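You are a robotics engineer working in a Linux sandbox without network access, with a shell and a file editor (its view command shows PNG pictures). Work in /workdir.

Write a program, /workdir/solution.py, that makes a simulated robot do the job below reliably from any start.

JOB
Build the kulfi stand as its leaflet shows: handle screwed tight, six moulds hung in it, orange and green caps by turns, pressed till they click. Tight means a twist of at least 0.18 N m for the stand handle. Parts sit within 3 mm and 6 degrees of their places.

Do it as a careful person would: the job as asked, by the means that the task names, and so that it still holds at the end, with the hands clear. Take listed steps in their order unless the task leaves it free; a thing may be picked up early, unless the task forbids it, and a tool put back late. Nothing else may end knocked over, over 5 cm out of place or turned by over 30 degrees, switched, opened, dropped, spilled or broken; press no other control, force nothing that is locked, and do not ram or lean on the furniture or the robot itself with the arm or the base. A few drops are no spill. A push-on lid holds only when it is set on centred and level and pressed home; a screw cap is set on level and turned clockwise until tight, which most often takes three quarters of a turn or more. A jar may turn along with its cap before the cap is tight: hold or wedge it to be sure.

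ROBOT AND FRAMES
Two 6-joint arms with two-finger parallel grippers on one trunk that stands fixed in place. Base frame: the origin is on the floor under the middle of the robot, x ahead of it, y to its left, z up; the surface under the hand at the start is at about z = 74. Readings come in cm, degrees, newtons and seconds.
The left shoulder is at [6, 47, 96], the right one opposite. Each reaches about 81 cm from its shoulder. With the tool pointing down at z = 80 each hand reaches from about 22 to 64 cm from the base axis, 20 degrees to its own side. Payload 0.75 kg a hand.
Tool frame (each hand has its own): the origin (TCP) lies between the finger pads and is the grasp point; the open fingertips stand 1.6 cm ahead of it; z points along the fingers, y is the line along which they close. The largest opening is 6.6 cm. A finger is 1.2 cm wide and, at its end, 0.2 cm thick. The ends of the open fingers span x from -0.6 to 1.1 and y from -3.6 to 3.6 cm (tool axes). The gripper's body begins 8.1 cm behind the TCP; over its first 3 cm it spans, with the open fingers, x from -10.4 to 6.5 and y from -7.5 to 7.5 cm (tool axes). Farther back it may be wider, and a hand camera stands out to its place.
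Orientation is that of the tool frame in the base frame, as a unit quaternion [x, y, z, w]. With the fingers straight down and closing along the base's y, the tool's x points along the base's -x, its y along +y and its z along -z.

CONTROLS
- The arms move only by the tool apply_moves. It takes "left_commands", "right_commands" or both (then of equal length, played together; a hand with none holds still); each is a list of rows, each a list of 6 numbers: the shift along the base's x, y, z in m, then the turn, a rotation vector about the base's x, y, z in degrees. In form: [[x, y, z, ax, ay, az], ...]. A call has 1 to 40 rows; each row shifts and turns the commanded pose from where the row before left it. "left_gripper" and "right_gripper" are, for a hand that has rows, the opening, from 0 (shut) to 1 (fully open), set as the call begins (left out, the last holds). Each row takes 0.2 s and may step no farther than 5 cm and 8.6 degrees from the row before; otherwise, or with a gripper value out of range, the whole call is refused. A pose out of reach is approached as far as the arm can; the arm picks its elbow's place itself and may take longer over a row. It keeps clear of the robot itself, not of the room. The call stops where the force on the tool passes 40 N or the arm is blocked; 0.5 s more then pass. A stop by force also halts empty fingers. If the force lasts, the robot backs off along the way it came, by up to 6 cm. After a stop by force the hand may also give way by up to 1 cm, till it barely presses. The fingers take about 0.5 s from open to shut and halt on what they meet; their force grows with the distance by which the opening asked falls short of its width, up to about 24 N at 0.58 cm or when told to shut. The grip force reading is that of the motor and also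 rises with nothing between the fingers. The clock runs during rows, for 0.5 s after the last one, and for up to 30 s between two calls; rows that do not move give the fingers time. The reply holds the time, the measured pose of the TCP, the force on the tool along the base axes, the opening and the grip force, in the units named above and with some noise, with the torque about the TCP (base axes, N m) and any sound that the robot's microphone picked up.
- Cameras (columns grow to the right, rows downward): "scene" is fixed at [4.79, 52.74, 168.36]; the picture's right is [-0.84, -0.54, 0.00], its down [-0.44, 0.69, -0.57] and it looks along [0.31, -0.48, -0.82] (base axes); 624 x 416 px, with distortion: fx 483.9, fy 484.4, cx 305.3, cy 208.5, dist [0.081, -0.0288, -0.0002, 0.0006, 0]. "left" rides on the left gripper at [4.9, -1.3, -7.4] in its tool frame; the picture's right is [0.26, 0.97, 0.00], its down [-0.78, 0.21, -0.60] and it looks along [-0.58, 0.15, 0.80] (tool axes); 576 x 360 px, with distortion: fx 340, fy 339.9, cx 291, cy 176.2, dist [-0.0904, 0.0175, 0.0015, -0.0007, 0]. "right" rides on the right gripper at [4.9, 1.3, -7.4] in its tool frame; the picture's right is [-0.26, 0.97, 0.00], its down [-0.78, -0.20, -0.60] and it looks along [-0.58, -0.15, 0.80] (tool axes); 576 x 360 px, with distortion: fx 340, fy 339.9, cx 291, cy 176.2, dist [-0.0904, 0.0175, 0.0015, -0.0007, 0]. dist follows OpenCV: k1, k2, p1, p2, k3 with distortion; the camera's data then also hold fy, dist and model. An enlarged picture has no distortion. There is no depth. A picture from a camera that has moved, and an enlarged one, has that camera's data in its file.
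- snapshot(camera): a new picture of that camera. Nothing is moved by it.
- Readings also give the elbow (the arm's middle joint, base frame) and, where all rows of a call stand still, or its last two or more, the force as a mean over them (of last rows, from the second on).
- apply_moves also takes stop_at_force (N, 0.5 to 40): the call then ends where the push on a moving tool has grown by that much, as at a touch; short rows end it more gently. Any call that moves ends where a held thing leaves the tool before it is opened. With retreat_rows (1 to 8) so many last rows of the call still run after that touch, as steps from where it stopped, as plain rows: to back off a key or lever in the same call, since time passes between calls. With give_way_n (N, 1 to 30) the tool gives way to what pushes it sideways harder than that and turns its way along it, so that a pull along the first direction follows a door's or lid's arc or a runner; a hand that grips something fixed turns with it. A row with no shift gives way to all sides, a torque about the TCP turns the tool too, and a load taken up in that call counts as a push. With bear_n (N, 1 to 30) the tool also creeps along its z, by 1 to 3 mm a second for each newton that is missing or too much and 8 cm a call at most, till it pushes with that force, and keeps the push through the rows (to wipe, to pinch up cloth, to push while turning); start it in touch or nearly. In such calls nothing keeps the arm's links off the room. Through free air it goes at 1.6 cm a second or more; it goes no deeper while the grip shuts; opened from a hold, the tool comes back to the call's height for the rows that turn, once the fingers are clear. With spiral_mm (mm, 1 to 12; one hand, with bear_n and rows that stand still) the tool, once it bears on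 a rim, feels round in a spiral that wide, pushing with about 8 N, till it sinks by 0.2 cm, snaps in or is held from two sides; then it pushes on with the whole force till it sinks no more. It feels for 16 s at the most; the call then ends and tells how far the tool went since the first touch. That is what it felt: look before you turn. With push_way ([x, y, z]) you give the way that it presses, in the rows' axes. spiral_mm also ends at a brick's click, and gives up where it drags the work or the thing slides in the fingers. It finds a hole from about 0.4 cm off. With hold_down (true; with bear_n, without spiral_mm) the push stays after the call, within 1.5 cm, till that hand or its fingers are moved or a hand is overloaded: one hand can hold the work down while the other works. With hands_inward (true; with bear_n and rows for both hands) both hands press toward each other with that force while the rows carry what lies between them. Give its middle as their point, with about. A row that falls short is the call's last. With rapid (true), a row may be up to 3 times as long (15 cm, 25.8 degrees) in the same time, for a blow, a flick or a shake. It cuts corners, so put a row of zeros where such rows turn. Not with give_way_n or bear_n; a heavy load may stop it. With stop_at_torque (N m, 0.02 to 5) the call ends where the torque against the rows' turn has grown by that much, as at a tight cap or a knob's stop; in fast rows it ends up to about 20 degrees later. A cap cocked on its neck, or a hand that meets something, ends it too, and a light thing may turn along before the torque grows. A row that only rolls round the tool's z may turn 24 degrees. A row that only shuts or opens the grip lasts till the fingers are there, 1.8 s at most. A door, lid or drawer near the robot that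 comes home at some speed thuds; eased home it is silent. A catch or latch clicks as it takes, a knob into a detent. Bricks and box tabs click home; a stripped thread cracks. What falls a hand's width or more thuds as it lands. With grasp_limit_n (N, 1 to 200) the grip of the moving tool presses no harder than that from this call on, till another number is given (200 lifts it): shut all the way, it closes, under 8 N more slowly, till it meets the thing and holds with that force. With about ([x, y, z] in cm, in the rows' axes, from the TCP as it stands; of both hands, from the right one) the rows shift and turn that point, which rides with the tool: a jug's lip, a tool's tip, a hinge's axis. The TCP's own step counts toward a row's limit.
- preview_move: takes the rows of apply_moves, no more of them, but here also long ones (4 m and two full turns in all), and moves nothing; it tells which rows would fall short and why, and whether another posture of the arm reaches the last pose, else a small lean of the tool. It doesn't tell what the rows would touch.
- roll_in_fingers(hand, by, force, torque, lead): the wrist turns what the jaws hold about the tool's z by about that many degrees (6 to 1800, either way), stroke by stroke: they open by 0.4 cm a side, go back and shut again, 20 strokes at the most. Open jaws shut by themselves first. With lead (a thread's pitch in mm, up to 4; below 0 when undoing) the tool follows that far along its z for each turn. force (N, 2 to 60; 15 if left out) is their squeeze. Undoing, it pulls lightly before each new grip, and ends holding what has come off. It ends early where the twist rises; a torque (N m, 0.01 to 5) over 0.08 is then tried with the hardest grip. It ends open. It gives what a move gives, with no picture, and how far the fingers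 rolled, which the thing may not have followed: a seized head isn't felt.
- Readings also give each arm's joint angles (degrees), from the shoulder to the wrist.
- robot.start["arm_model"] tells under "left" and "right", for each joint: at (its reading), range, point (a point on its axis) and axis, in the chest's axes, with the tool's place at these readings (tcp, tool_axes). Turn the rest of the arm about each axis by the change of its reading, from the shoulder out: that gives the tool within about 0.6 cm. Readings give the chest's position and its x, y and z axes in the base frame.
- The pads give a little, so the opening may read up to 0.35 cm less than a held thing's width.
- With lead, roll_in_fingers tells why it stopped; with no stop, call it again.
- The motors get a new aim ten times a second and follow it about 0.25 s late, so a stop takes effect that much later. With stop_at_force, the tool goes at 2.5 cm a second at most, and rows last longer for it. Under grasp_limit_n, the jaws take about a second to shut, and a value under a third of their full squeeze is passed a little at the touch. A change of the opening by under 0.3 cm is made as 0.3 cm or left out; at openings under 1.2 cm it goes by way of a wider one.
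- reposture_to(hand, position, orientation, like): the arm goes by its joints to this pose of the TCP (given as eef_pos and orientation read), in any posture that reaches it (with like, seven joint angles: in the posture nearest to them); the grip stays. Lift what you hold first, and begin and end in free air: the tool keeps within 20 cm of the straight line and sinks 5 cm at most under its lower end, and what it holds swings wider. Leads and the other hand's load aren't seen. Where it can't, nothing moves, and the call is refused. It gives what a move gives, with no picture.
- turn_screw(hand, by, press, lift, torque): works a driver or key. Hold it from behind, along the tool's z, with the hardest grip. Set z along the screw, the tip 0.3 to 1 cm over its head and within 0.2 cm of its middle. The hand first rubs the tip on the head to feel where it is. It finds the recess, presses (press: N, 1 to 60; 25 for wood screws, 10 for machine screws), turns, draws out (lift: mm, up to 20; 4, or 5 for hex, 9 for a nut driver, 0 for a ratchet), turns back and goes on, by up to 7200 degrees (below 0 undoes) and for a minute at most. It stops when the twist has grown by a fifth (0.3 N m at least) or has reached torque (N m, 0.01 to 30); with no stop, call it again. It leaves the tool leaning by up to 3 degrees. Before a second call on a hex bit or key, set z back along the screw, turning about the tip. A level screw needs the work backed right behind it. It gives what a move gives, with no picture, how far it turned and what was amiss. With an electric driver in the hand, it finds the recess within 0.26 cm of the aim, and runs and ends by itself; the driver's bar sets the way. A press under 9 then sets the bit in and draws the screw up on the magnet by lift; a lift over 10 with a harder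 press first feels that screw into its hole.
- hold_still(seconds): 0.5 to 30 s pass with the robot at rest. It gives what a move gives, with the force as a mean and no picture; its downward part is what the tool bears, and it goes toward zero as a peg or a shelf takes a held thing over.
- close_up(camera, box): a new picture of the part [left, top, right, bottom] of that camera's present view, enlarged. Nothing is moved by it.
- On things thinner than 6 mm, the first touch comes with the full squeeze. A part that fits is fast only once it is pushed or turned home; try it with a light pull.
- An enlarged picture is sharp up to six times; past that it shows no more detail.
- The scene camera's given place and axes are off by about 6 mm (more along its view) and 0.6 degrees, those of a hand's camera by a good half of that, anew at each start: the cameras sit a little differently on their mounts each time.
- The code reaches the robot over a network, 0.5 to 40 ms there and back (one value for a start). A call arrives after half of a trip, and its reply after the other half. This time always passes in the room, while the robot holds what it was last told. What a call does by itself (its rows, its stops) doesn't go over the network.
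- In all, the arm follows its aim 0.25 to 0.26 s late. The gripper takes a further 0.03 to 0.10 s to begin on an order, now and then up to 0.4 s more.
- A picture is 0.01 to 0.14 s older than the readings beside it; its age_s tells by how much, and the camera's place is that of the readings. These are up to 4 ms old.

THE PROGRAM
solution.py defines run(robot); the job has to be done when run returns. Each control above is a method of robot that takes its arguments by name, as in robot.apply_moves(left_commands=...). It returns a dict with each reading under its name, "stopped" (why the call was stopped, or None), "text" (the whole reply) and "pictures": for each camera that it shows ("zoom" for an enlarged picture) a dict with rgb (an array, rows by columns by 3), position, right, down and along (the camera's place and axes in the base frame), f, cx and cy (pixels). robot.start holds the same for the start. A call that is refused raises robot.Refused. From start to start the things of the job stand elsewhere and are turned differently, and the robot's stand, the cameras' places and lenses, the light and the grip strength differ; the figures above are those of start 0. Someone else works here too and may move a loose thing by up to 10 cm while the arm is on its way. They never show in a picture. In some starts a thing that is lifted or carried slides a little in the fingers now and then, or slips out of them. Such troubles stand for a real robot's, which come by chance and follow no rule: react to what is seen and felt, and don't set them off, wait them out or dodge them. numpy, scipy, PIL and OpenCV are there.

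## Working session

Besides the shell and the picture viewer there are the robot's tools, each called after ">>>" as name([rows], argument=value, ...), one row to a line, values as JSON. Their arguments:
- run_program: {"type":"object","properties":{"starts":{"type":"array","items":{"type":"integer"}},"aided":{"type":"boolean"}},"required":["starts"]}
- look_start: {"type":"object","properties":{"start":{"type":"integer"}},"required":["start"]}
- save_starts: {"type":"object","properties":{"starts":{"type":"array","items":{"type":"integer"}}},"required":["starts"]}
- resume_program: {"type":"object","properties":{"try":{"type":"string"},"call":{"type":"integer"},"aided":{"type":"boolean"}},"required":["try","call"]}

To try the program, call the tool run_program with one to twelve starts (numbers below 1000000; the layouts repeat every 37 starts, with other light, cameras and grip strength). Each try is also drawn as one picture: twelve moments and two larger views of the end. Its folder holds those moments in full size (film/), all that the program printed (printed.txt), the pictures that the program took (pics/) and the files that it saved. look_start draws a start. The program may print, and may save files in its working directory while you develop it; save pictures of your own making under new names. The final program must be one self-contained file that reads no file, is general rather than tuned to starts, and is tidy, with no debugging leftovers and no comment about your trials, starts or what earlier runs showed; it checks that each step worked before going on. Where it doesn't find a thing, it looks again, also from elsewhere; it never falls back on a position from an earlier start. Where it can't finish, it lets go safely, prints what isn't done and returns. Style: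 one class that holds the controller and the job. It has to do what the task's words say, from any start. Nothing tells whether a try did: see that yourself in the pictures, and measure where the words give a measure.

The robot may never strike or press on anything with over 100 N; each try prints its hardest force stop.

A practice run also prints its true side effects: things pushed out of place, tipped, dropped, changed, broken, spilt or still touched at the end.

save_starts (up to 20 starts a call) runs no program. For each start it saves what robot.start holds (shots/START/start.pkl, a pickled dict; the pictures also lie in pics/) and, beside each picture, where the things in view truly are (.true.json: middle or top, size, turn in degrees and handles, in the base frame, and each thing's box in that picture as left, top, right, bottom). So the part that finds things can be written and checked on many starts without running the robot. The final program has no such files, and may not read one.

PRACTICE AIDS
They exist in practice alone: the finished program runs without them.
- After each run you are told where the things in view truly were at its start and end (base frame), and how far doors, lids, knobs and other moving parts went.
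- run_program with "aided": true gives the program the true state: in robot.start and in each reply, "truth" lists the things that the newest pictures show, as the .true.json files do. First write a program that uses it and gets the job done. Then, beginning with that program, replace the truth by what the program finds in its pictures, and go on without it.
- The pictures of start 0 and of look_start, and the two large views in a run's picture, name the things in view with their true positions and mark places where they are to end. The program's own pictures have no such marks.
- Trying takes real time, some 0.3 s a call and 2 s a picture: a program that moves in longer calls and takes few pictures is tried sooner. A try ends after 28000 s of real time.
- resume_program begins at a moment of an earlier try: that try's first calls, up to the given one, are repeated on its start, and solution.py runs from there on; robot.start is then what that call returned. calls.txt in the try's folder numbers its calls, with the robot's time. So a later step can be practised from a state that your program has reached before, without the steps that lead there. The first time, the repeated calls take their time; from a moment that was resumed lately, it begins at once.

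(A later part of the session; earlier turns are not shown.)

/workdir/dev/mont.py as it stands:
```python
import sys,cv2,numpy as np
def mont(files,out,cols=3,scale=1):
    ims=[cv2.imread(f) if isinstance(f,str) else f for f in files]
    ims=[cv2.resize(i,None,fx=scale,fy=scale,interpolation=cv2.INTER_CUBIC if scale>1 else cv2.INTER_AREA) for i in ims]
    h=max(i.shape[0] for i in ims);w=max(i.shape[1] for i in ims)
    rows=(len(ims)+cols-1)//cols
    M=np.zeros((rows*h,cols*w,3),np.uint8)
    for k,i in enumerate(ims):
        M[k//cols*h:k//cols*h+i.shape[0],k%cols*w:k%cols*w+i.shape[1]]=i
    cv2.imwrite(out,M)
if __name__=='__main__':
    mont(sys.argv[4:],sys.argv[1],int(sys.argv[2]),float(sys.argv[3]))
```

>>> run_program(starts=[0,2,4], aided=true)

```text
start 0: the program ran to its end; ended at 94 s after 111 calls; force stops 0; side effects: none; picture: runs/004_start0/film.png
truly, at the start (base frame, cm): kulfi stand foot middle [49.8, -4.5, 79.1], turned -173.0 degrees; black sleeve middle [33.0, 33.8, 77.7], turned -40.0 degrees; holed disc middle [55.4, -29.9, 75.8], turned -90.0 degrees; kulfi mould middle [41.2, 29.0, 79.5], turned 92.0 degrees; kulfi mould middle [48.2, 41.4, 75.7], turned 170.0 degrees; kulfi mould middle [62.8, 34.2, 78.3], turned -121.0 degrees; kulfi mould middle [41.5, 21.0, 79.5], turned 92.0 degrees; kulfi mould middle [49.5, 21.3, 79.5], turned 92.0 degrees; kulfi mould middle [66.2, 22.9, 75.7], turned 38.0 degrees; stand handle middle [34.9, 18.9, 76.1], turned -88.0 degrees; orange cap middle [34.8, -22.0, 75.6], turned 90.0 degrees; green cap middle [34.7, -37.6, 75.6], turned 90.0 degrees; orange cap middle [34.7, -29.8, 75.6], turned 90.0 degrees; green cap middle [42.0, -22.1, 75.6], turned 90.0 degrees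; orange cap middle [41.9, -29.9, 75.6], turned 90.0 degrees; green cap middle [41.9, -37.7, 75.6], turned 90.0 degrees
truly, at the end (base frame, cm): kulfi stand foot middle [49.8, -4.5, 79.1], turned -173.0 degrees; black sleeve middle [33.0, 33.8, 77.7], turned -40.0 degrees; holed disc middle [55.4, -29.9, 75.8], turned -90.0 degrees; kulfi mould middle [41.2, 29.0, 79.5], turned 92.0 degrees; kulfi mould middle [48.2, 41.4, 75.7], turned 170.0 degrees; kulfi mould middle [62.8, 34.2, 78.3], turned -121.0 degrees; kulfi mould middle [41.5, 21.0, 79.5], turned 92.0 degrees; kulfi mould middle [49.5, 21.3, 79.5], turned 92.0 degrees; kulfi mould middle [66.2, 22.9, 75.7], turned 38.0 degrees; stand handle middle [34.9, 18.9, 76.1], turned -88.0 degrees; orange cap middle [34.8, -22.0, 75.6], turned 90.0 degrees; green cap middle [34.7, -37.6, 75.6], turned 90.0 degrees; orange cap middle [34.7, -29.8, 75.6], turned 90.0 degrees; green cap middle [42.0, -22.1, 75.6], turned 90.0 degrees; orange cap middle [41.9, -29.9, 75.6], turned 90.0 degrees; green cap middle [41.9, -37.7, 75.6], turned 90.0 degrees
.........................................................................................................................................................................................................................................................................................................................................................................................................................................................................................................................................................................................................................................................................................................................................................................................................................................................................................................................................................................................................................................................................................................................................................................................................................................................................................................................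..........................................................................................................................................................................................................................................................................................................................................................................................................................................................................................................................................................................................................................................................................................................................................................................................................................................................................................................................................................................................................................................................................................................................................................................................................................................................................

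start 2: the program ran to its end; ended at 91 s after 112 calls; force stops 0; side effects: none; picture: runs/004_start2/film.png
truly, at the start (base frame, cm): kulfi stand foot middle [54.9, 2.1, 79.1], turned -130.0 degrees; black sleeve middle [36.7, 30.0, 77.7], turned 78.0 degrees; holed disc middle [61.9, -31.6, 75.8], turned -6.0 degrees; kulfi mould middle [49.9, 34.2, 79.5], turned 88.0 degrees; kulfi mould middle [57.9, 33.9, 79.5], turned 88.0 degrees; kulfi mould middle [65.7, 40.4, 79.1], turned -53.0 degrees; kulfi mould middle [49.3, 13.5, 75.7], turned -4.0 degrees; kulfi mould middle [62.0, 17.8, 79.1], turned -16.0 degrees; kulfi mould middle [65.6, 25.7, 79.5], turned 88.0 degrees; stand handle middle [43.3, 23.5, 76.1], turned 147.0 degrees; orange cap middle [34.4, -17.4, 75.6], turned -62.0 degrees; green cap middle [36.4, -32.9, 75.6], turned 89.0 degrees; orange cap middle [34.7, -25.3, 75.6], turned -171.0 degrees; green cap middle [43.1, -12.8, 75.6], turned 2.0 degrees; orange cap middle [43.7, -25.2, 75.6], turned 89.0 degrees; green cap middle [43.9, -34.9, 75.6], turned 165.0 degrees
truly, at the end (base frame, cm): kulfi stand foot middle [54.9, 2.1, 79.1], turned -130.0 degrees; black sleeve middle [36.7, 30.0, 77.7], turned 78.0 degrees; holed disc middle [61.9, -31.6, 75.8], turned -6.0 degrees; kulfi mould middle [49.9, 34.2, 79.5], turned 88.0 degrees; kulfi mould middle [57.9, 33.9, 79.5], turned 88.0 degrees; kulfi mould middle [65.7, 40.4, 79.1], turned -53.0 degrees; kulfi mould middle [49.3, 13.5, 75.7], turned -4.0 degrees; kulfi mould middle [62.0, 17.8, 79.1], turned -16.0 degrees; kulfi mould middle [65.6, 25.7, 79.5], turned 88.0 degrees; stand handle middle [43.3, 23.5, 76.1], turned 147.0 degrees; orange cap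 middle [34.4, -17.4, 75.6], turned -62.0 degrees; green cap middle [36.4, -32.9, 75.6], turned 89.0 degrees; orange cap middle [34.7, -25.3, 75.6], turned -171.0 degrees; green cap middle [43.1, -12.8, 75.6], turned 2.0 degrees; orange cap middle [43.7, -25.2, 75.6], turned 89.0 degrees; green cap middle [43.9, -34.9, 75.6], turned 165.0 degrees
...................................................................................................................................................................................................................................................................................................................................................................................................................................................................................................................................................................................................................................................................................................................................................................................................................................................................................................................................................................................................................................................................................................................................................................................................................................................................................................................................................................................................................................................................................................................................................................................................................................................................................................................................................................................................................................................................................................................................................................................................................................................................................................................................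................................................................................................................................................................................................................................................................................................................................................................................................................................................................

start 4: the program ran to its end; ended at 95 s after 111 calls; force stops 0; side effects: none; picture: runs/004_start4/film.png
truly, at the start (base frame, cm): kulfi stand foot middle [52.2, -2.6, 79.1], turned -70.0 degrees; black sleeve middle [40.5, 35.2, 77.7], turned 177.0 degrees; holed disc middle [58.7, -35.4, 75.8], turned -80.0 degrees; kulfi mould middle [50.5, 35.5, 79.1], turned 104.0 degrees; kulfi mould middle [54.6, 29.5, 79.5], turned 91.0 degrees; kulfi mould middle [71.3, 33.8, 75.7], turned -93.0 degrees; kulfi mould middle [46.8, 21.3, 79.5], turned 91.0 degrees; kulfi mould middle [54.8, 21.5, 79.5], turned 91.0 degrees; kulfi mould middle [60.8, 14.8, 79.1], turned -31.0 degrees; stand handle middle [36.9, 27.1, 76.1], turned 94.0 degrees; orange cap middle [35.0, -18.9, 75.6], turned -141.0 degrees; green cap middle [32.9, -39.1, 75.6], turned -161.0 degrees; orange cap middle [34.8, -29.2, 75.6], turned 180.0 degrees; green cap middle [43.8, -22.0, 75.6], turned 89.0 degrees; orange cap middle [43.7, -29.8, 75.6], turned 89.0 degrees; green cap middle [40.1, -39.6, 75.6], turned 89.0 degrees
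truly, at the end (base frame, cm): kulfi stand foot middle [52.2, -2.6, 79.1], turned -70.0 degrees; black sleeve middle [40.5, 35.2, 77.7], turned 177.0 degrees; holed disc middle [58.7, -35.4, 75.8], turned -80.0 degrees; kulfi mould middle [50.5, 35.5, 79.1], turned 104.0 degrees; kulfi mould middle [54.6, 29.5, 79.5], turned 91.0 degrees; kulfi mould middle [71.3, 33.8, 75.7], turned -93.0 degrees; kulfi mould middle [46.8, 21.3, 79.5], turned 91.0 degrees; kulfi mould middle [54.8, 21.5, 79.5], turned 91.0 degrees; kulfi mould middle [60.8, 14.8, 79.1], turned -31.0 degrees; stand handle middle [36.9, 27.1, 76.1], turned 94.0 degrees; orange cap middle [35.0, -18.9, 75.6], turned -141.0 degrees; green cap middle [32.9, -39.1, 75.6], turned -161.0 degrees; orange cap middle [34.8, -29.2, 75.6], turned 180.0 degrees; green cap middle [43.8, -22.0, 75.6], turned 89.0 degrees; orange cap middle [43.7, -29.8, 75.6], turned 89.0 degrees; green cap middle [40.1, -39.6, 75.6], turned 89.0 degrees
..............................................................................................................................................................................................................................................................................................................................................................................................................................................................................................................................................................................................................................................................................................................................................................................................................................................................................................................................................................................................................................................................................................................................................................................................................................................................................................................................................................................................................................................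.....................................................................................................................................................................................................................................................................................................................................................................................................................................................................................................................................................................................................................................................................................................................................................................................................................................................................................................................................................................................................................................................................................................................................................
```

```bash
cd /workdir; ls runs; cut -c1-200 runs/*4_start0/printed.txt | head -50
```

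```text
003_start0
004_start0
004_start2
004_start4
zero [-0.03  0.02  0.  ] [0.   0.   0.11]
zero [-0.03  0.02  0.  ] [0.   0.   0.11]
zero [-0.03  0.02  0.  ] [0.   0.   0.11]
[2, 0, 0] [-0.28 -0.15  0.19] [ 0.34 -0.11  0.11] [-4.3, -4.6, -3.8]
[2, 0, 0] [-0.27 -0.15  0.21] [ 0.34 -0.11  0.11] [-4.6, -4.7, -3.4]
[-2, 0, 0] [ 0.31  0.1  -0.82] [-0.92  0.92  0.  ] [4.9, 4.9, 3.2]
[-2, 0, 0] [ 0.34  0.03 -0.68] [-0.92  0.92  0.11] [4.3, 4.9, 2.4]
[0, 2, 0] [ 0.03 -0.34  0.36] [ 0.34 -0.23  0.11] [-3.0, -4.0, -3.7]
[0, -2, 0] [ 0.13  0.3  -0.72] [-0.92  0.8   0.  ] [3.6, 6.3, 2.7]
[0, 0, -2] [ 0.15  0.19 -0.62] [-0.92  0.8   0.12] [4.3, 4.9, 2.6]
[0, 0, 2] [ 0.04  0.07 -0.71] [-0.69  0.69  0.11] [0.1, -0.7, -2.7]
[0.2, 0, 0] [-0.05  0.11 -0.5 ] [-0.57  0.57  0.11] [-1.9, -2.1, -2.9]
[0.2, 0, 0] [-0.14  0.05 -0.41] [-0.46  0.46  0.11] [-1.8, -1.4, -2.6]
[0.2, 0, 0] [-0.15 -0.03 -0.29] [-0.23  0.34  0.11] [-2.2, -3.2, -3.0]
[0.2, 0, 0] [-0.16 -0.05 -0.02] [ 0.11 -0.   -0.  ] [-2.6, -3.1, -2.8]
[0.2, 0, 0] [-0.17 -0.08  0.31] [ 0.34 -0.11 -0.  ] [-3.0, -4.1, -3.5]
[0.2, 0, 0] [-0.18 -0.1   0.25] [ 0.34 -0.11 -0.  ] [-4.3, -4.0, -3.8]
0 [ 37.5  -21.57  98.88] [-0.17 -0.01  0.68] [-0.02 -1.08  0.48] [37.7, 11.6, 0.0, 87.4, 2.7, 84.3, 71.5] [0.4, 1.5, 2.2]
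1 [ 24.11 -30.8   93.38] [-0.21 -0.12  0.3 ] [-0.36  0.47 -0.13] [55.4, -24.9, 0.0, 141.1, -20.2, 54.4, 46.5] [2.4, 2.9, -0.2]
2 [ 34.7  -30.18  98.02] [-0.44 -0.16  0.39] [ 0.72 -0.06  0.2 ] [27.3, -1.1, 0.0, 106.3, 5.4, 79.3, 14.1] [-4.7, -1.8, -1.7]
3 [ 36.27 -30.84 105.88] [-0.19 -0.17  0.4 ] [ 0.88  0.52 -0.6 ] [28.7, 6.5, 0.0, 82.7, -1.2, 106.1, -10.2] [-4.4, -2.4, -2.7]
4 [ 31.37 -40.85  93.62] [-0.27 -0.12  0.19] [0.74 1.53 0.26] [3.2, -19.1, 0.0, 135.3, 16.0, 56.9, -57.3] [4.1, 0.7, -0.2]
5 [ 34.44 -23.92  94.89] [-0.26 -0.41  0.33] [-0.12 -0.34 -0.  ] [40.0, 3.3, 0.0, 107.0, -2.3, 68.7, 63.2] [-2.9, -3.8, -2.7]
6 [ 25.15 -34.33  91.05] [-0.19 -0.13  0.45] [-0.06  0.54 -0.02] [36.3, -33.6, 0.0, 152.7, -5.3, 37.1, 21.3] [2.6, 2.9, 1.4]
7 [ 31.41 -36.44 101.16] [-0.36 -0.14  0.48] [ 0.82  0.62 -0.08] [21.6, -16.1, 0.0, 115.4, 1.3, 80.4, -23.0] [-2.6, 0.4, -2.4]
8 [ 25.55 -17.49  95.54] [-0.22 -0.46  0.33] [-0.18 -0.43  0.35] [69.2, -0.3, 0.0, 113.3, -24.9, 67.2, 113.6] [-1.4, -4.3, -1.5]
9 [ 26.75 -29.05  90.77] [-0.36 -0.15  0.18] [-0.44  0.71  0.01] [55.2, -13.1, 0.0, 137.4, -25.0, 51.0, 51.9] [2.0, 4.0, -0.2]
10 [ 24.98 -35.61  93.62] [-0.14 -0.04  0.57] [0.41 0.13 0.06] [20.8, -38.3, 0.0, 149.9, 15.7, 46.5, 2.8] [3.8, 3.0, -1.0]
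11 [ 41.26 -35.42 102.54] [-0.4  -0.2   0.51] [ 0.56  0.92 -0.57] [20.9, 11.4, 0.0, 82.3, -5.3, 101.0, -52.7] [-4.9, -2.5, -2.3]
12 [ 29.44 -47.34  89.55] [-0.27 -0.12  0.61] [0.67 1.24 0.74] [-27.0, -21.8, 0.0, 151.0, 42.4, 48.5, -133.0] [3.9, -1.2, -0.1]
13 [ 35.55 -32.66  95.61] [-0.43 -0.33  0.49] [0.82 0.56 0.11] [26.5, -0.3, 0.0, 109.8, -1.4, 75.5, -14.8] [-3.7, -2.2, -1.6]
14 [ 38.56 -24.47  97.87] [-0.26 -0.44  0.38] [ 0.33 -0.18 -0.18] [33.6, 19.3, 0.0, 80.4, 1.5, 97.8, 31.1] [-4.6, -3.8, -2.0]
15 [ 40.76 -21.49  96.72] [-0.28 -0.28  0.35] [ 0.55  0.14 -0.15] [37.6, 37.1, 0.0, 56.9, -3.4, 116.3, 24.7] [-5.9, -5.0, -1.5]
16 [ 38.7  -24.6   97.58] [-0.23 -0.13 -0.64] [-0.94  1.24  0.3 ] [31.5, 17.1, 0.0, 85.6, 5.8, 90.2, 46.0] [5.8, 3.2, 0.3]
17 [ 27.32 -23.59  98.69] [-0.09 -0.15 -0.03] [-0.73  0.29  0.27] [53.4, -7.8, 0.0, 113.6, -9.5, 72.6, 64.3] [3.3, 3.6, 0.7]
18 [ 33.21 -24.26 100.79] [-0.45 -0.22  0.41] [ 0.28 -0.51  0.08] [39.6, 1.6, 0.0, 97.4, 0.9, 85.2, 47.3] [-3.6, -3.4, -1.2]
19 [ 36.47 -31.15  97.85] [-0.27 -0.03  0.74] [ 1.17  0.36 -0.08] [28.6, 5.1, 0.0, 98.6, -1.6, 86.7, -9.8] [-0.2, 0.6, 2.0]
20 [ 42.59 -33.12  97.24] [-0.49 -0.1   0.37] [ 0.57  1.3  -0.18] [25.5, 17.3, 0.0, 84.8, -9.0, 93.8, -58.0] [-5.8, -2.2, -0.9]
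21 [ 29.33 -22.77  92.23] [-0.07 -0.26  0.19] [-0.65  0.28 -0.1 ] [55.6, -3.4, 0.0, 123.2, -20.4, 53.8, 93.3] [2.2, 1.7, 0.8]
22 [ 34.8  -24.58  99.52] [-0.33 -0.26  0.4 ] [ 0.12 -0.42 -0.12] [36.3, 4.0, 0.0, 96.9, 2.9, 83.3, 48.6] [-4.6, -2.2, -2.1]
23 [ 24.48 -30.38  92.51] [-0.16 -0.24  0.41] [-0.08  0.23  0.1 ] [50.4, -29.1, 0.0, 146.6, -15.8, 42.5, 59.9] [2.7, 2.9, -0.3]
24 [ 37.74 -35.03  97.67] [-0.38 -0.15  0.44] [ 0.99  0.56 -0.25] [19.2, 3.5, 0.0, 101.5, 2.5, 84.3, -30.6] [-4.5, -1.4, -1.4]
25 [ 36.45 -30.28 101.8 ] [-0.11 -0.45  0.42] [ 0.37 -0.17 -0.29] [24.4, 4.7, 0.0, 92.4, 6.6, 94.0, 10.1] [-4.0, -2.9, -2.3]
26 [ 33.21 -28.5   95.97] [-0.11 -0.35 -0.09] [0.05 1.22 0.08] [33.1, -1.9, 0.0, 112.0, 1.3, 71.4, 26.8] [4.5, 3.0, 1.5]
27 [ 44.02 -19.32  98.4 ] [-0.22 -0.15  0.27] [ 0.05 -0.17  0.26] [33.3, 43.0, 0.0, 41.4, 7.4, 119.1, 64.5] [-8.8, -4.9, -3.5]
28 [ 32.96 -30.51 103.53] [ 0.1  -0.02 -0.07] [-0.18  1.06 -0.09] [28.0, -3.5, 0.0, 99.4, 5.3, 90.8, 14.2] [3.7, 2.1, 1.7]
29 [ 19.16 -26.31  90.61] [-0.13 -0.07  0.94] [ 1.06 -0.36  0.06] [84.0, -19.7, 0.0, 146.8, -42.5, 53.2, 117.9] [0.8, -0.3, 1.3]
```

```bash
cd /workdir; cat > dev/a1.py <<'E'
import pickle,sys,cv2,numpy as np
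from scipy.optimize import least_squares
from scipy.spatial.transform import Rotation as Rot
np.set_printoptions(precision=2,suppress=True,linewidth=200)
def K(p): return np.array([[p['f'],0,p['cx']],[0,p.get('fy',p['f']),p['cy']],[0,0,1]])
def proj(p,R,t,P):
    Q=(P-t)@R
    return cv2.projectPoints(Q.reshape(-1,3),np.zeros(3),np.zeros(3),K(p),np.array(p.get('dist',np.zeros(5)),float))[0].reshape(P.shape[:-1]+(2,))
def camR(p):
    R=np.c_[p['right'],p['down'],p['along']]; u,_,v=np.linalg.svd(R); return u@v
a=np.linspace(0,2*np.pi,60,endpoint=False); C=np.c_[np.cos(a),np.sin(a),0*a]
def solve(e,caps):
    p=e['pic']; R0=camR(p); t0=p['position']
    hsv=cv2.cvtColor(p['rgb'],cv2.COLOR_RGB2HSV)
    rgb=p['rgb'].astype(float)+1
    g=(rgb[...,1]/rgb[...,0]>1.1)&(hsv[...,1]>100)&(hsv[...,2]>50)
    o=(hsv[...,1]>205)&(hsv[...,0]<20)&(hsv[...,2]>110)
    blobs=[]
    for name,m in(('green',g),('orange',o)):
        m=cv2.morphologyEx(m.astype(np.uint8),cv2.MORPH_OPEN,np.ones((3,3)))
        n,l,st,ce=cv2.connectedComponentsWithStats(m)
        for i in range(1,n):
            if st[i,4]>600 and st[i,0]>0 and st[i,1]>0 and st[i,0]+st[i,2]<576 and st[i,1]+st[i,3]<360: blobs.append((name,ce[i],st[i,4]))
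    def hull(R,t,c):
        P=np.r_[C*2.4+c+[0,0,.8],C*2.4+c-[0,0,.8]]
        m=cv2.moments(cv2.convexHull(proj(p,R,t,P).astype(np.float32))); return np.array([m['m10']/m['m00'],m['m01']/m['m00']]),m['m00']
    pairs=[]
    for t in caps:
        c=np.array(t['centre']); u,A=hull(R0,t0,c)
        b=[b for b in blobs if b[0] in t['name']]
        if not b: continue
        b=min(b,key=lambda b:np.linalg.norm(b[1]-u))
        if np.linalg.norm(b[1]-u)<45 and abs(b[2]/A-0.97)<0.12: pairs.append((c,b[1]))
    if len(pairs)<5: return None
    def res(x):
        R=Rot.from_rotvec(x[3:],degrees=True).as_matrix()@R0
        return np.concatenate([hull(R,t0+x[:3],c)[0]-u for c,u in pairs])
    s=least_squares(res,np.zeros(6),diff_step=None,x_scale=1,jac=lambda x:np.array([(res(x+d)-res(x-d))/0.1 for d in np.eye(6)*0.05]).T)
    return s.x,np.sqrt(np.mean(s.fun**2)),len(pairs)
if __name__=='__main__':
  for run in sys.argv[1:]:
    D=pickle.load(open(run+'/log.pkl','rb'))
    caps=[t for t in D['start']['truth'] if 'cap' in t['name']]
    for e in D['log']:
        r=solve(e,caps)
        if r is None: continue
        x,rms,n=r
        tcp=np.array(e['read']['right_eef_pos']); dR=Rot.from_rotvec(x[3:],degrees=True)
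        d=x[:3]+dR.apply(tcp-e['pic']['position'])-(tcp-e['pic']['position'])
        Rt=Rot.from_quat(e['read']['right_orientation'])
        print(np.array(e['read']['right_joint angles'])[[0,1,3,4,5,6]].round(),'tcp',d,'rot',x[3:],'tool',Rt.inv().apply(x[3:]),'%.2f'%rms,n)
    print()
E
ls runs/004_start0; python3 dev/a1.py runs/004_start*; python3 dev/mont.py tmp/a.png 3 1 $(ls runs/004_start0/pics/*_right.png | head -6)
```

```text
calls.txt
film
film.png
log.pkl
pics
printed.txt
solution.py
```

View /workdir/tmp/a.png

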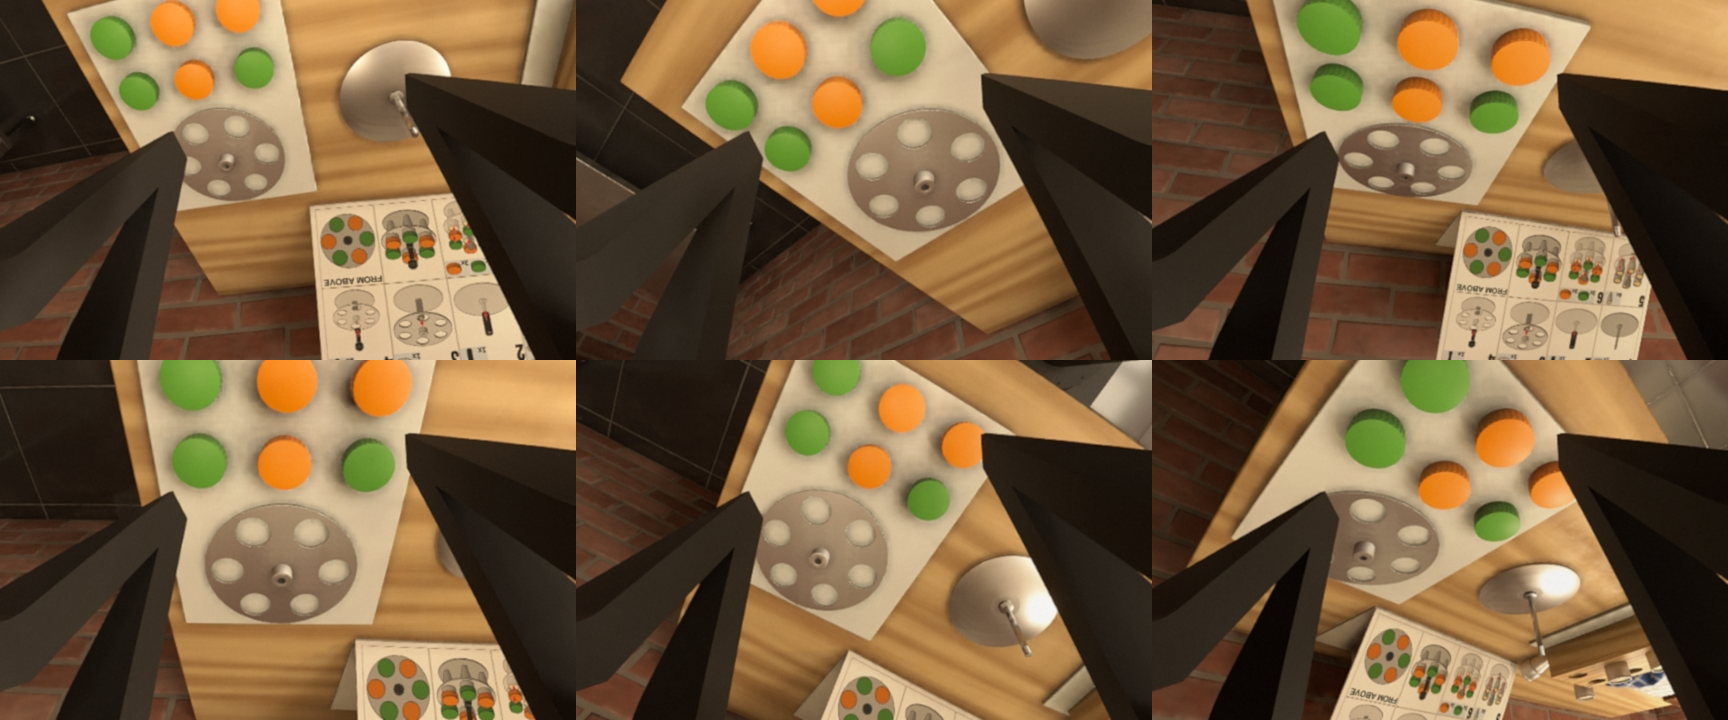

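```bash
cd /workdir; cat > dev/a0.py <<'E'
from a1 import *
D=pickle.load(open('runs/004_start0/log.pkl','rb'))
caps=[t for t in D['start']['truth'] if 'cap' in t['name']]
out=[]
for e in D['log'][:6]:
    p=e['pic']; im=p['rgb'][...,::-1].copy()
    for t in caps+[t for t in D['start']['truth'] if 'disc' in t['name']]:
        c=np.array(t['centre']); r=t['size'][0]/2
        for dz in(-.8,.8):
            u=proj(p,camR(p),p['position'],C*r+c+[0,0,dz])
            cv2.polylines(im,[np.int32(u*16)],True,(255,0,0),1,cv2.LINE_AA,4)
    out.append(im)
print([t for t in D['log'][0]['truth'] if 'box' in t])
from mont import mont
mont(out,'tmp/a.png',3)
E
python3 dev/a0.py
```

```text
[]
```

View /workdir/tmp/a.png

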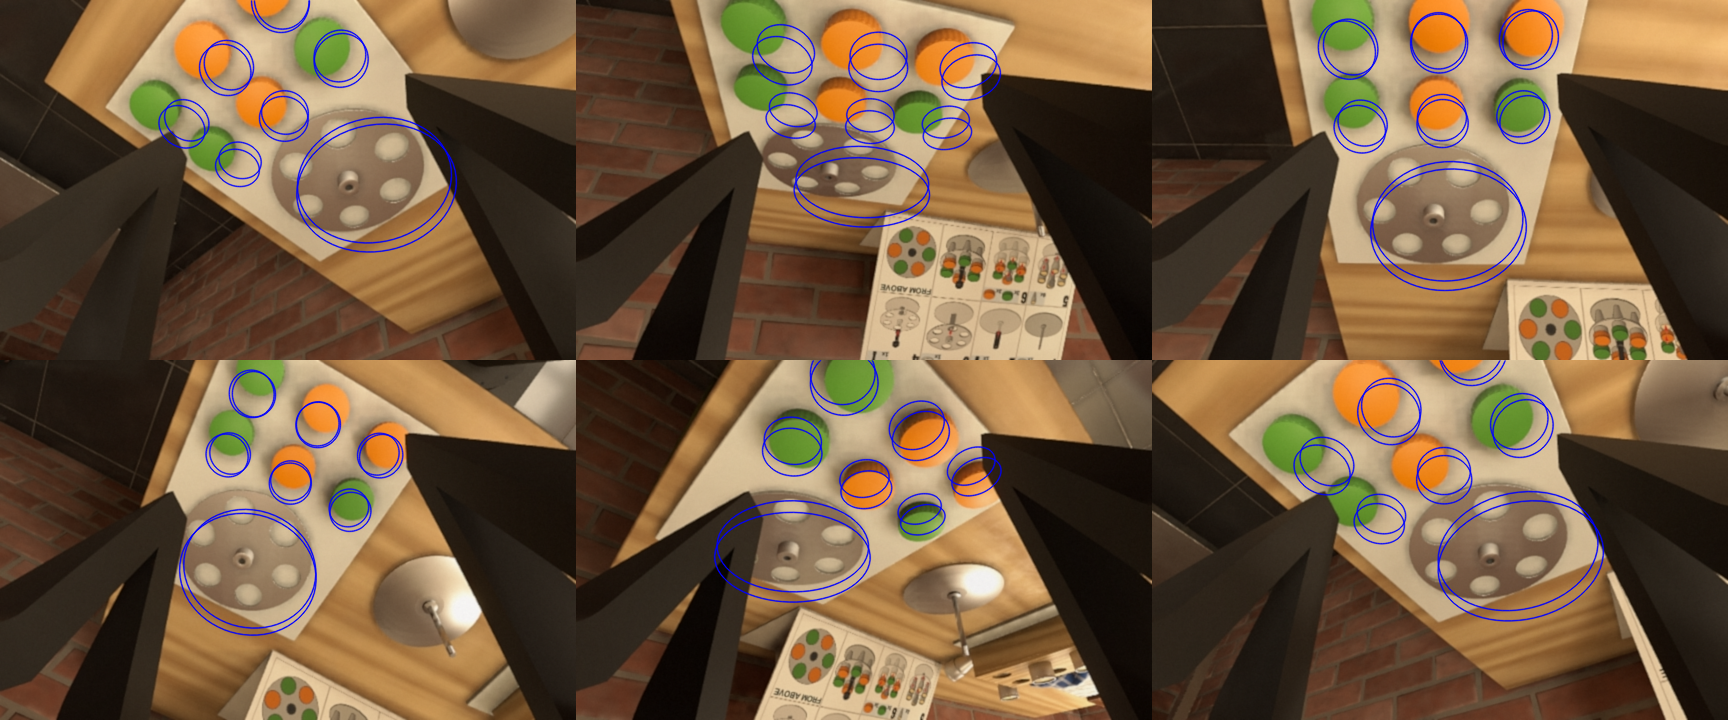

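```bash
cd /workdir; cat > dev/vis0.py <<'E'
import pickle,sys,cv2,numpy as np
from scipy.spatial.transform import Rotation as Rot
from mont import mont
np.set_printoptions(precision=2,suppress=True,linewidth=200)
def unit(v):
    v=np.asarray(v,float); return v/np.linalg.norm(v,axis=-1,keepdims=True)
def rv(v): return Rot.from_rotvec(v,degrees=True).as_matrix()
def vr(R): return Rot.from_matrix(R).as_rotvec(degrees=True)
UP=np.array([0,0,1.])
class View:
    def __init__(s,p):
        s.rgb=p['rgb']; s.f=np.array([p['f'],p.get('fy',p['f'])]); s.c=np.array([p['cx'],p['cy']]); s.k=np.array(p.get('dist',np.zeros(5)),float)
        u,_,v=np.linalg.svd(np.c_[p['right'],p['down'],p['along']]); s.R=u@v; s.t=np.array(p['position'],float)
        s.R0,s.t0=s.R.copy(),s.t.copy()
        lab=cv2.cvtColor(s.rgb.astype(np.float32)/255,cv2.COLOR_RGB2Lab)
        s.lab=cv2.GaussianBlur(lab,(0,0),0.7)
        s.free=np.ones(s.rgb.shape[:2],bool)
    def proj(s,P):
        Q=(P-s.t)@s.R; z=np.maximum(Q[...,2],0.3); x=Q[...,0]/z;y=Q[...,1]/z
        r=np.minimum(x*x+y*y,2); k1,k2,p1,p2,_=s.k; m=1+k1*r+k2*r*r
        return np.stack([x*m+2*p1*x*y+p2*(r+2*x*x),y*m+p1*(r+2*y*y)+2*p2*x*y],-1)*s.f+s.c
    def ray(s,uv):
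        K=np.array([[s.f[0],0,s.c[0]],[0,s.f[1],s.c[1]],[0,0,1]])
        x=cv2.undistortPoints(np.array(uv,float).reshape(-1,1,2),K,s.k).reshape(-1,2)
        return unit(np.c_[x,np.ones(len(x))]@s.R.T).reshape(np.shape(uv)[:-1]+(3,))
    def inside(s,uv,m=2):
        h,w=s.free.shape
        ok=(uv[...,0]>m)&(uv[...,0]<w-1-m)&(uv[...,1]>m)&(uv[...,1]<h-1-m)
        return ok&s.free[np.clip(uv[...,1],0,h-1).astype(int),np.clip(uv[...,0],0,w-1).astype(int)]
    def match(s,P,T,reach):
        uv=s.proj(P); tan=unit(s.proj(P+0.01*T)-uv+1e-12); n=np.c_[-tan[:,1],tan[:,0]]
        st=np.arange(-reach-1.5,reach+1.51,0.5)
        pr=0
        for k in(-1.5,0,1.5):
            g=(uv+k*tan)[:,None]+st[None,:,None]*n[:,None]
            g=g.astype(np.float32); pr=pr+cv2.remap(s.lab,g[...,0],g[...,1],cv2.INTER_LINEAR,borderMode=cv2.BORDER_REPLICATE)/3
        d=np.linalg.norm(pr[:,2:]-pr[:,:-2],axis=2); st=st[1:-1]
        peak=(d[:,1:-1]>=d[:,2:])&(d[:,1:-1]>d[:,:-2])
        sc=np.where(peak,np.sqrt(d[:,1:-1])*np.exp(-0.5*(st[1:-1]/reach)**2),0)
        j=sc.argmax(1)+1; i=np.arange(len(P))
        a,b,c=d[i,j-1],d[i,j],d[i,j+1]
        off=st[j]+0.25*np.clip((a-c)/np.minimum(a-2*b+c,-1e-6),-1,1)
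        w=np.clip((b-0.8)/2,0,1)*(sc.max(1)>0)*s.inside(uv)*s.inside(uv+off[:,None]*n)
        g=np.stack([((s.proj(P+0.01*e)-uv)*n).sum(1)/0.01 for e in np.eye(3)],1)
        return off,w,g
def basis(a,v):
    u=v-(v@a)*a
    if np.linalg.norm(u)<1e-6: u=np.cross(a,[0.3,0.5,0.8])
    u=unit(u); return u,np.cross(a,u)
def circle(o,a,r,n=40):
    u,w=basis(a,np.array([0.31,0.52,0.17])); f=np.linspace(0,2*np.pi,n,endpoint=False)[:,None]
    return o+r*(np.cos(f)*u+np.sin(f)*w),-np.sin(f)*u+np.cos(f)*w
class Solid:
    def __init__(s,prof,rings=()):
        s.prof=np.array(prof,float); s.rings=list(rings)
    def hides(s,o,a,eye,P):
        r,z=s.prof.T; d=unit(eye-P); L=np.hypot(2*r.max(),np.ptp(z))
        k=np.r_[0.04,0.08,0.15,np.arange(0.25,1,0.12),np.arange(1,min(L+10,np.linalg.norm(eye-o)),0.2)]
        Q=P[:,None]+k[None,:,None]*d[:,None]-o; h=Q@a
        rr=np.sqrt(np.maximum((Q*Q).sum(2)-h*h,0))
        return ((h>z[0]+.01)&(h<z[-1]-.01)&(rr<np.interp(h,z+1e-6*np.arange(len(z)),r)-0.01)).any(1)
    def edges(s,o,a,eye,step=0.3):
        v=eye-o; h=v@a; u,w=basis(a,v); D=v@u; Ps=[];Ts=[]
        for r,z in list(s.prof)+s.rings:
            P,T=circle(o+z*a,a,r,int(max(12,2*np.pi*r/step))); Ps.append(P);Ts.append(T)
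        for (r0,z0),(r1,z1) in zip(s.prof[:-1],s.prof[1:]):
            if z1-z0<0.25: continue
            c=(r0+(r1-r0)/(z1-z0)*(h-z0))/max(D,1e-6)
            if abs(c)>=1: continue
            n=int(max(2,(z1-z0)/step)); k=((np.arange(n)+.5)/n)[:,None]
            for sg in(1,-1):
                e=c*u+sg*np.sqrt(1-c*c)*w; A=o+z0*a+r0*e;B=o+z1*a+r1*e
                Ps.append(A+k*(B-A));Ts.append(np.tile(unit(B-A),(n,1)))
        P=np.concatenate(Ps);T=np.concatenate(Ts); m=~s.hides(o,a,eye,P)
        return P[m],T[m]
def draw(v,P,im=None,col=(255,0,0),z=2):
    if im is None: im=cv2.resize(v.rgb[...,::-1],None,fx=z,fy=z,interpolation=cv2.INTER_CUBIC)
    for u in v.proj(P):
        if abs(u).max()<5000: cv2.circle(im,tuple(np.int32(((u+.5)*z-.5)*16)),14,col,-1,cv2.LINE_AA,4)
    return im
def fitcam(v,model,reaches=(12,8,5,3,2,2,1.5,1.5)):
    for reach in reaches:
        P,T=model(v.t); off,w,g=v.match(P,T,reach)
        J=-np.c_[g,np.cross(P-v.t,g)*np.pi/180]; x=np.zeros(6)
        for it in range(5):
            ww=w/(1+((off-J@x)/(reach*0.3))**2)
            H=J.T@(J*ww[:,None])+np.eye(6)*reach**2*0.2
            x=np.linalg.solve(H,J.T@(ww*off))
        v.t=v.t+x[:3]; v.R=rv(x[3:])@v.R
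    return np.sqrt((ww*off**2).sum()/ww.sum()),ww.sum()/max(v.inside(v.proj(P)).sum(),1),H
def fingermask(v):
    L=cv2.GaussianBlur(v.lab[...,0],(0,0),1)
E
cat > dev/a2.py <<'E'
from vis0 import *
CAP=Solid([(2.4,-.8),(2.4,.8)])
def coarse(v,caps):
    rgb=v.rgb.astype(np.float32)+1; hsv=cv2.cvtColor(v.rgb,cv2.COLOR_RGB2HSV)
    g=(rgb[...,1]/rgb[...,0]>1.1)&(hsv[...,1]>100)&(hsv[...,2]>50)
    o=(hsv[...,1]>190)&(hsv[...,0]<20)&(hsv[...,2]>150)
    B={}
    for name,m in(('green cap',g),('orange cap',o)):
        m=cv2.morphologyEx(m.astype(np.uint8),cv2.MORPH_OPEN,np.ones((3,3)))
        n,l,st,ce=cv2.connectedComponentsWithStats(m); B[name]=np.array([ce[i] for i in range(1,n) if st[i,4]>600 and st[i,1]>0]).reshape(-1,2)
    if min(len(b) for b in B.values())==0: return False
    for gate in(45,20,10):
        A=[];Bs=[]
        for t in caps:
            c=np.array(t['centre']); d=np.linalg.norm(B[t['name']]-v.proj(c),axis=1)
            if d.min()<gate: A.append(unit(c-v.t));Bs.append(v.ray(B[t['name']][d.argmin()]))
        if len(A)<3: return False
        v.R=Rot.align_vectors(A,Bs)[0].as_matrix()@v.R
    return True
if __name__=='__main__':
  for run in sys.argv[1:]:
    D=pickle.load(open(run+'/log.pkl','rb')); tr=D['start']['truth']
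    caps=[t for t in tr if 'cap' in t['name']]; disc=np.array([t for t in tr if 'disc' in t['name']][0]['centre'])
    def model(eye):
        E=[CAP.edges(np.array(t['centre']),UP,eye) for t in caps]+[circle(disc-[0,0,.7],UP,8.8,120)]
        return np.concatenate([e[0] for e in E]),np.concatenate([e[1] for e in E])
    out=[];res=[]
    for e in D['log']:
        v=View(e['pic']); v.free=cv2.erode((v.lab[...,0]>22).astype(np.uint8),np.ones((5,5)))>0
        if not coarse(v,caps): continue
        rms,fr,H=fitcam(v,model); out.append(draw(v,model(v.t)[0]))
        tcp=np.array(e['read']['right_eef_pos']); dR=v.R@v.R0.T; d=v.t+dR@(tcp-v.t0)-tcp
        Rt=Rot.from_quat(e['read']['right_orientation'])
        if run.endswith('0'): print(np.array(e['read']['right_joint angles'])[[0,1,3,4,5,6]].round(),'tcp',d,'rot',vr(dR),'tool',Rt.inv().apply(vr(dR)),'%.2f %.2f'%(rms,fr))
        res.append(dict(e=e['read'],R=v.R,t=v.t,R0=v.R0,t0=v.t0,H=H,fr=fr,cmd=e['cmd']))
    pickle.dump((D['start']['arm_model'],res),open(run+'/cams.pkl','wb'))
    print(len(res))
  mont(out[:2],'tmp/a.png',2,0.8)
E
python3 dev/a2.py runs/004_start*
```

```text
[38. 12. 87.  3. 84. 72.] tcp [ 0.3   0.18 -0.38] rot [-0.22 -4.02  4.63] tool [-1.79 -3.64 -4.61] 0.36 0.60
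[ 55. -25. 141. -20.  54.  46.] tcp [0.28 1.22 0.22] rot [-0.19 -3.37  6.16] tool [-0.66 -3.86 -5.83] 0.35 0.61
[ 27.  -1. 106.   5.  79.  14.] tcp [ 0.42  0.23 -0.55] rot [-0.78 -3.9   4.73] tool [ 2.05 -3.32 -4.79] 0.36 0.58
[ 29.   6.  83.  -1. 106. -10.] tcp [ 0.36  0.23 -0.66] rot [-0.14 -3.21  4.01] tool [ 3.09 -2.33 -3.37] 0.35 0.60
[  3. -19. 135.  16.  57. -57.] tcp [ 0.13  0.03 -0.25] rot [-3.24 -3.39  4.74] tool [ 3.24  0.77 -5.77] 0.31 0.66
[ 40.   3. 107.  -2.  69.  63.] tcp [ 0.35  0.42 -0.28] rot [-0.31 -3.92  5.42] tool [-1.42 -3.76 -5.36] 0.36 0.60
[ 36. -34. 153.  -5.  37.  21.] tcp [0.33 0.89 0.34] rot [-1.49 -4.37  5.46] tool [ 0.29 -3.25 -6.36] 0.34 0.63
[ 22. -16. 115.   1.  80. -23.] tcp [ 0.5   0.33 -0.22] rot [-1.8  -3.51  4.58] tool [ 3.68 -1.16 -4.65] 0.34 0.62
[ 69.  -0. 113. -25.  67. 114.] tcp [-0.05  1.23  0.16] rot [ 0.13 -2.85  6.07] tool [-3.89 -1.56 -5.23] 0.35 0.61
[ 55. -13. 137. -25.  51.  52.] tcp [0.18 1.36 0.11] rot [-0.07 -2.71  6.55] tool [-1.   -3.77 -5.92] 0.35 0.61
[ 21. -38. 150.  16.  46.   3.] tcp [ 0.4   0.19 -0.  ] rot [-2.69 -4.74  4.25] tool [ 1.58 -2.79 -6.13] 0.34 0.63
[ 21.  11.  82.  -5. 101. -53.] tcp [ 0.16  0.23 -0.64] rot [-0.74 -2.74  4.35] tool [ 3.75  0.5  -3.56] 0.33 0.60
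[ -27.  -22.  151.   42.   48. -133.] tcp [-0.6  -0.2  -0.59] rot [-5.16 -1.14  4.57] tool [-0.41  3.14 -6.23] 0.28 0.68
[ 26.  -0. 110.  -1.  76. -15.] tcp [ 0.41  0.55 -0.41] rot [-1.24 -3.34  5.11] tool [ 3.6  -1.65 -4.81] 0.38 0.56
[34. 19. 80.  2. 98. 31.] tcp [ 0.25  0.21 -0.7 ] rot [ 0.24 -3.42  4.59] tool [ 1.08 -4.01 -3.95] 0.38 0.56
[ 38.  37.  57.  -3. 116.  25.] tcp [ 0.04  0.28 -0.86] rot [ 0.85 -2.84  4.24] tool [ 1.44 -3.98 -2.98] 0.38 0.57
[32. 17. 86.  6. 90. 46.] tcp [ 0.23  0.13 -0.66] rot [-0.05 -3.86  4.6 ] tool [ 0.06 -4.16 -4.33] 0.38 0.57
[ 53.  -8. 114. -10.  73.  64.] tcp [ 0.37  0.8  -0.03] rot [ 0.08 -3.73  5.41] tool [-1.43 -3.93 -5.07] 0.35 0.62
[40.  2. 97.  1. 85. 47.] tcp [ 0.43  0.31 -0.38] rot [-0.05 -3.94  4.67] tool [-0.21 -4.11 -4.51] 0.36 0.59
[ 29.   5.  99.  -2.  87. -10.] tcp [ 0.37  0.49 -0.54] rot [-0.79 -3.29  4.79] tool [ 3.51 -2.06 -4.23] 0.39 0.55
[ 26.  17.  85.  -9.  94. -58.] tcp [ 0.19  0.38 -0.64] rot [-0.51 -2.35  4.87] tool [ 3.62  0.95 -3.94] 0.35 0.56
[ 56.  -3. 123. -20.  54.  93.] tcp [0.12 1.09 0.07] rot [-0.19 -3.28  6.25] tool [-3.14 -2.43 -5.84] 0.37 0.59
[36.  4. 97.  3. 83. 49.] tcp [ 0.37  0.19 -0.47] rot [-0.17 -4.04  4.74] tool [-0.32 -4.09 -4.69] 0.36 0.60
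[ 50. -29. 147. -16.  42.  60.] tcp [0.2  1.15 0.28] rot [-0.54 -4.12  5.85] tool [-1.76 -3.15 -6.21] 0.36 0.60
[ 19.   4. 102.   2.  84. -31.] tcp [ 0.28  0.33 -0.53] rot [-1.37 -3.29  4.71] tool [ 3.93 -0.56 -4.38] 0.37 0.56
[24.  5. 92.  7. 94. 10.] tcp [ 0.33  0.06 -0.75] rot [-0.43 -3.81  4.19] tool [ 2.22 -3.26 -4.08] 0.37 0.58
[ 33.  -2. 112.   1.  71.  27.] tcp [ 0.45  0.36 -0.38] rot [-0.57 -3.88  5.22] tool [ 1.13 -3.75 -5.22] 0.37 0.58
[ 33.  43.  41.   7. 119.  64.] tcp [-0.04  0.27 -0.89] rot [ 0.32 -3.43  3.47] tool [-1.   -3.84 -2.86] 0.35 0.60
[28. -4. 99.  5. 91. 14.] tcp [ 0.46  0.16 -0.58] rot [-0.6  -3.91  4.23] tool [ 2.08 -3.4  -4.2 ] 0.37 0.58
[ 84. -20. 147. -42.  53. 118.] tcp [-0.59  1.7   0.21] rot [ 0.1  -1.87  6.79] tool [-4.02 -0.9  -5.72] 0.34 0.62
30
28
29
```

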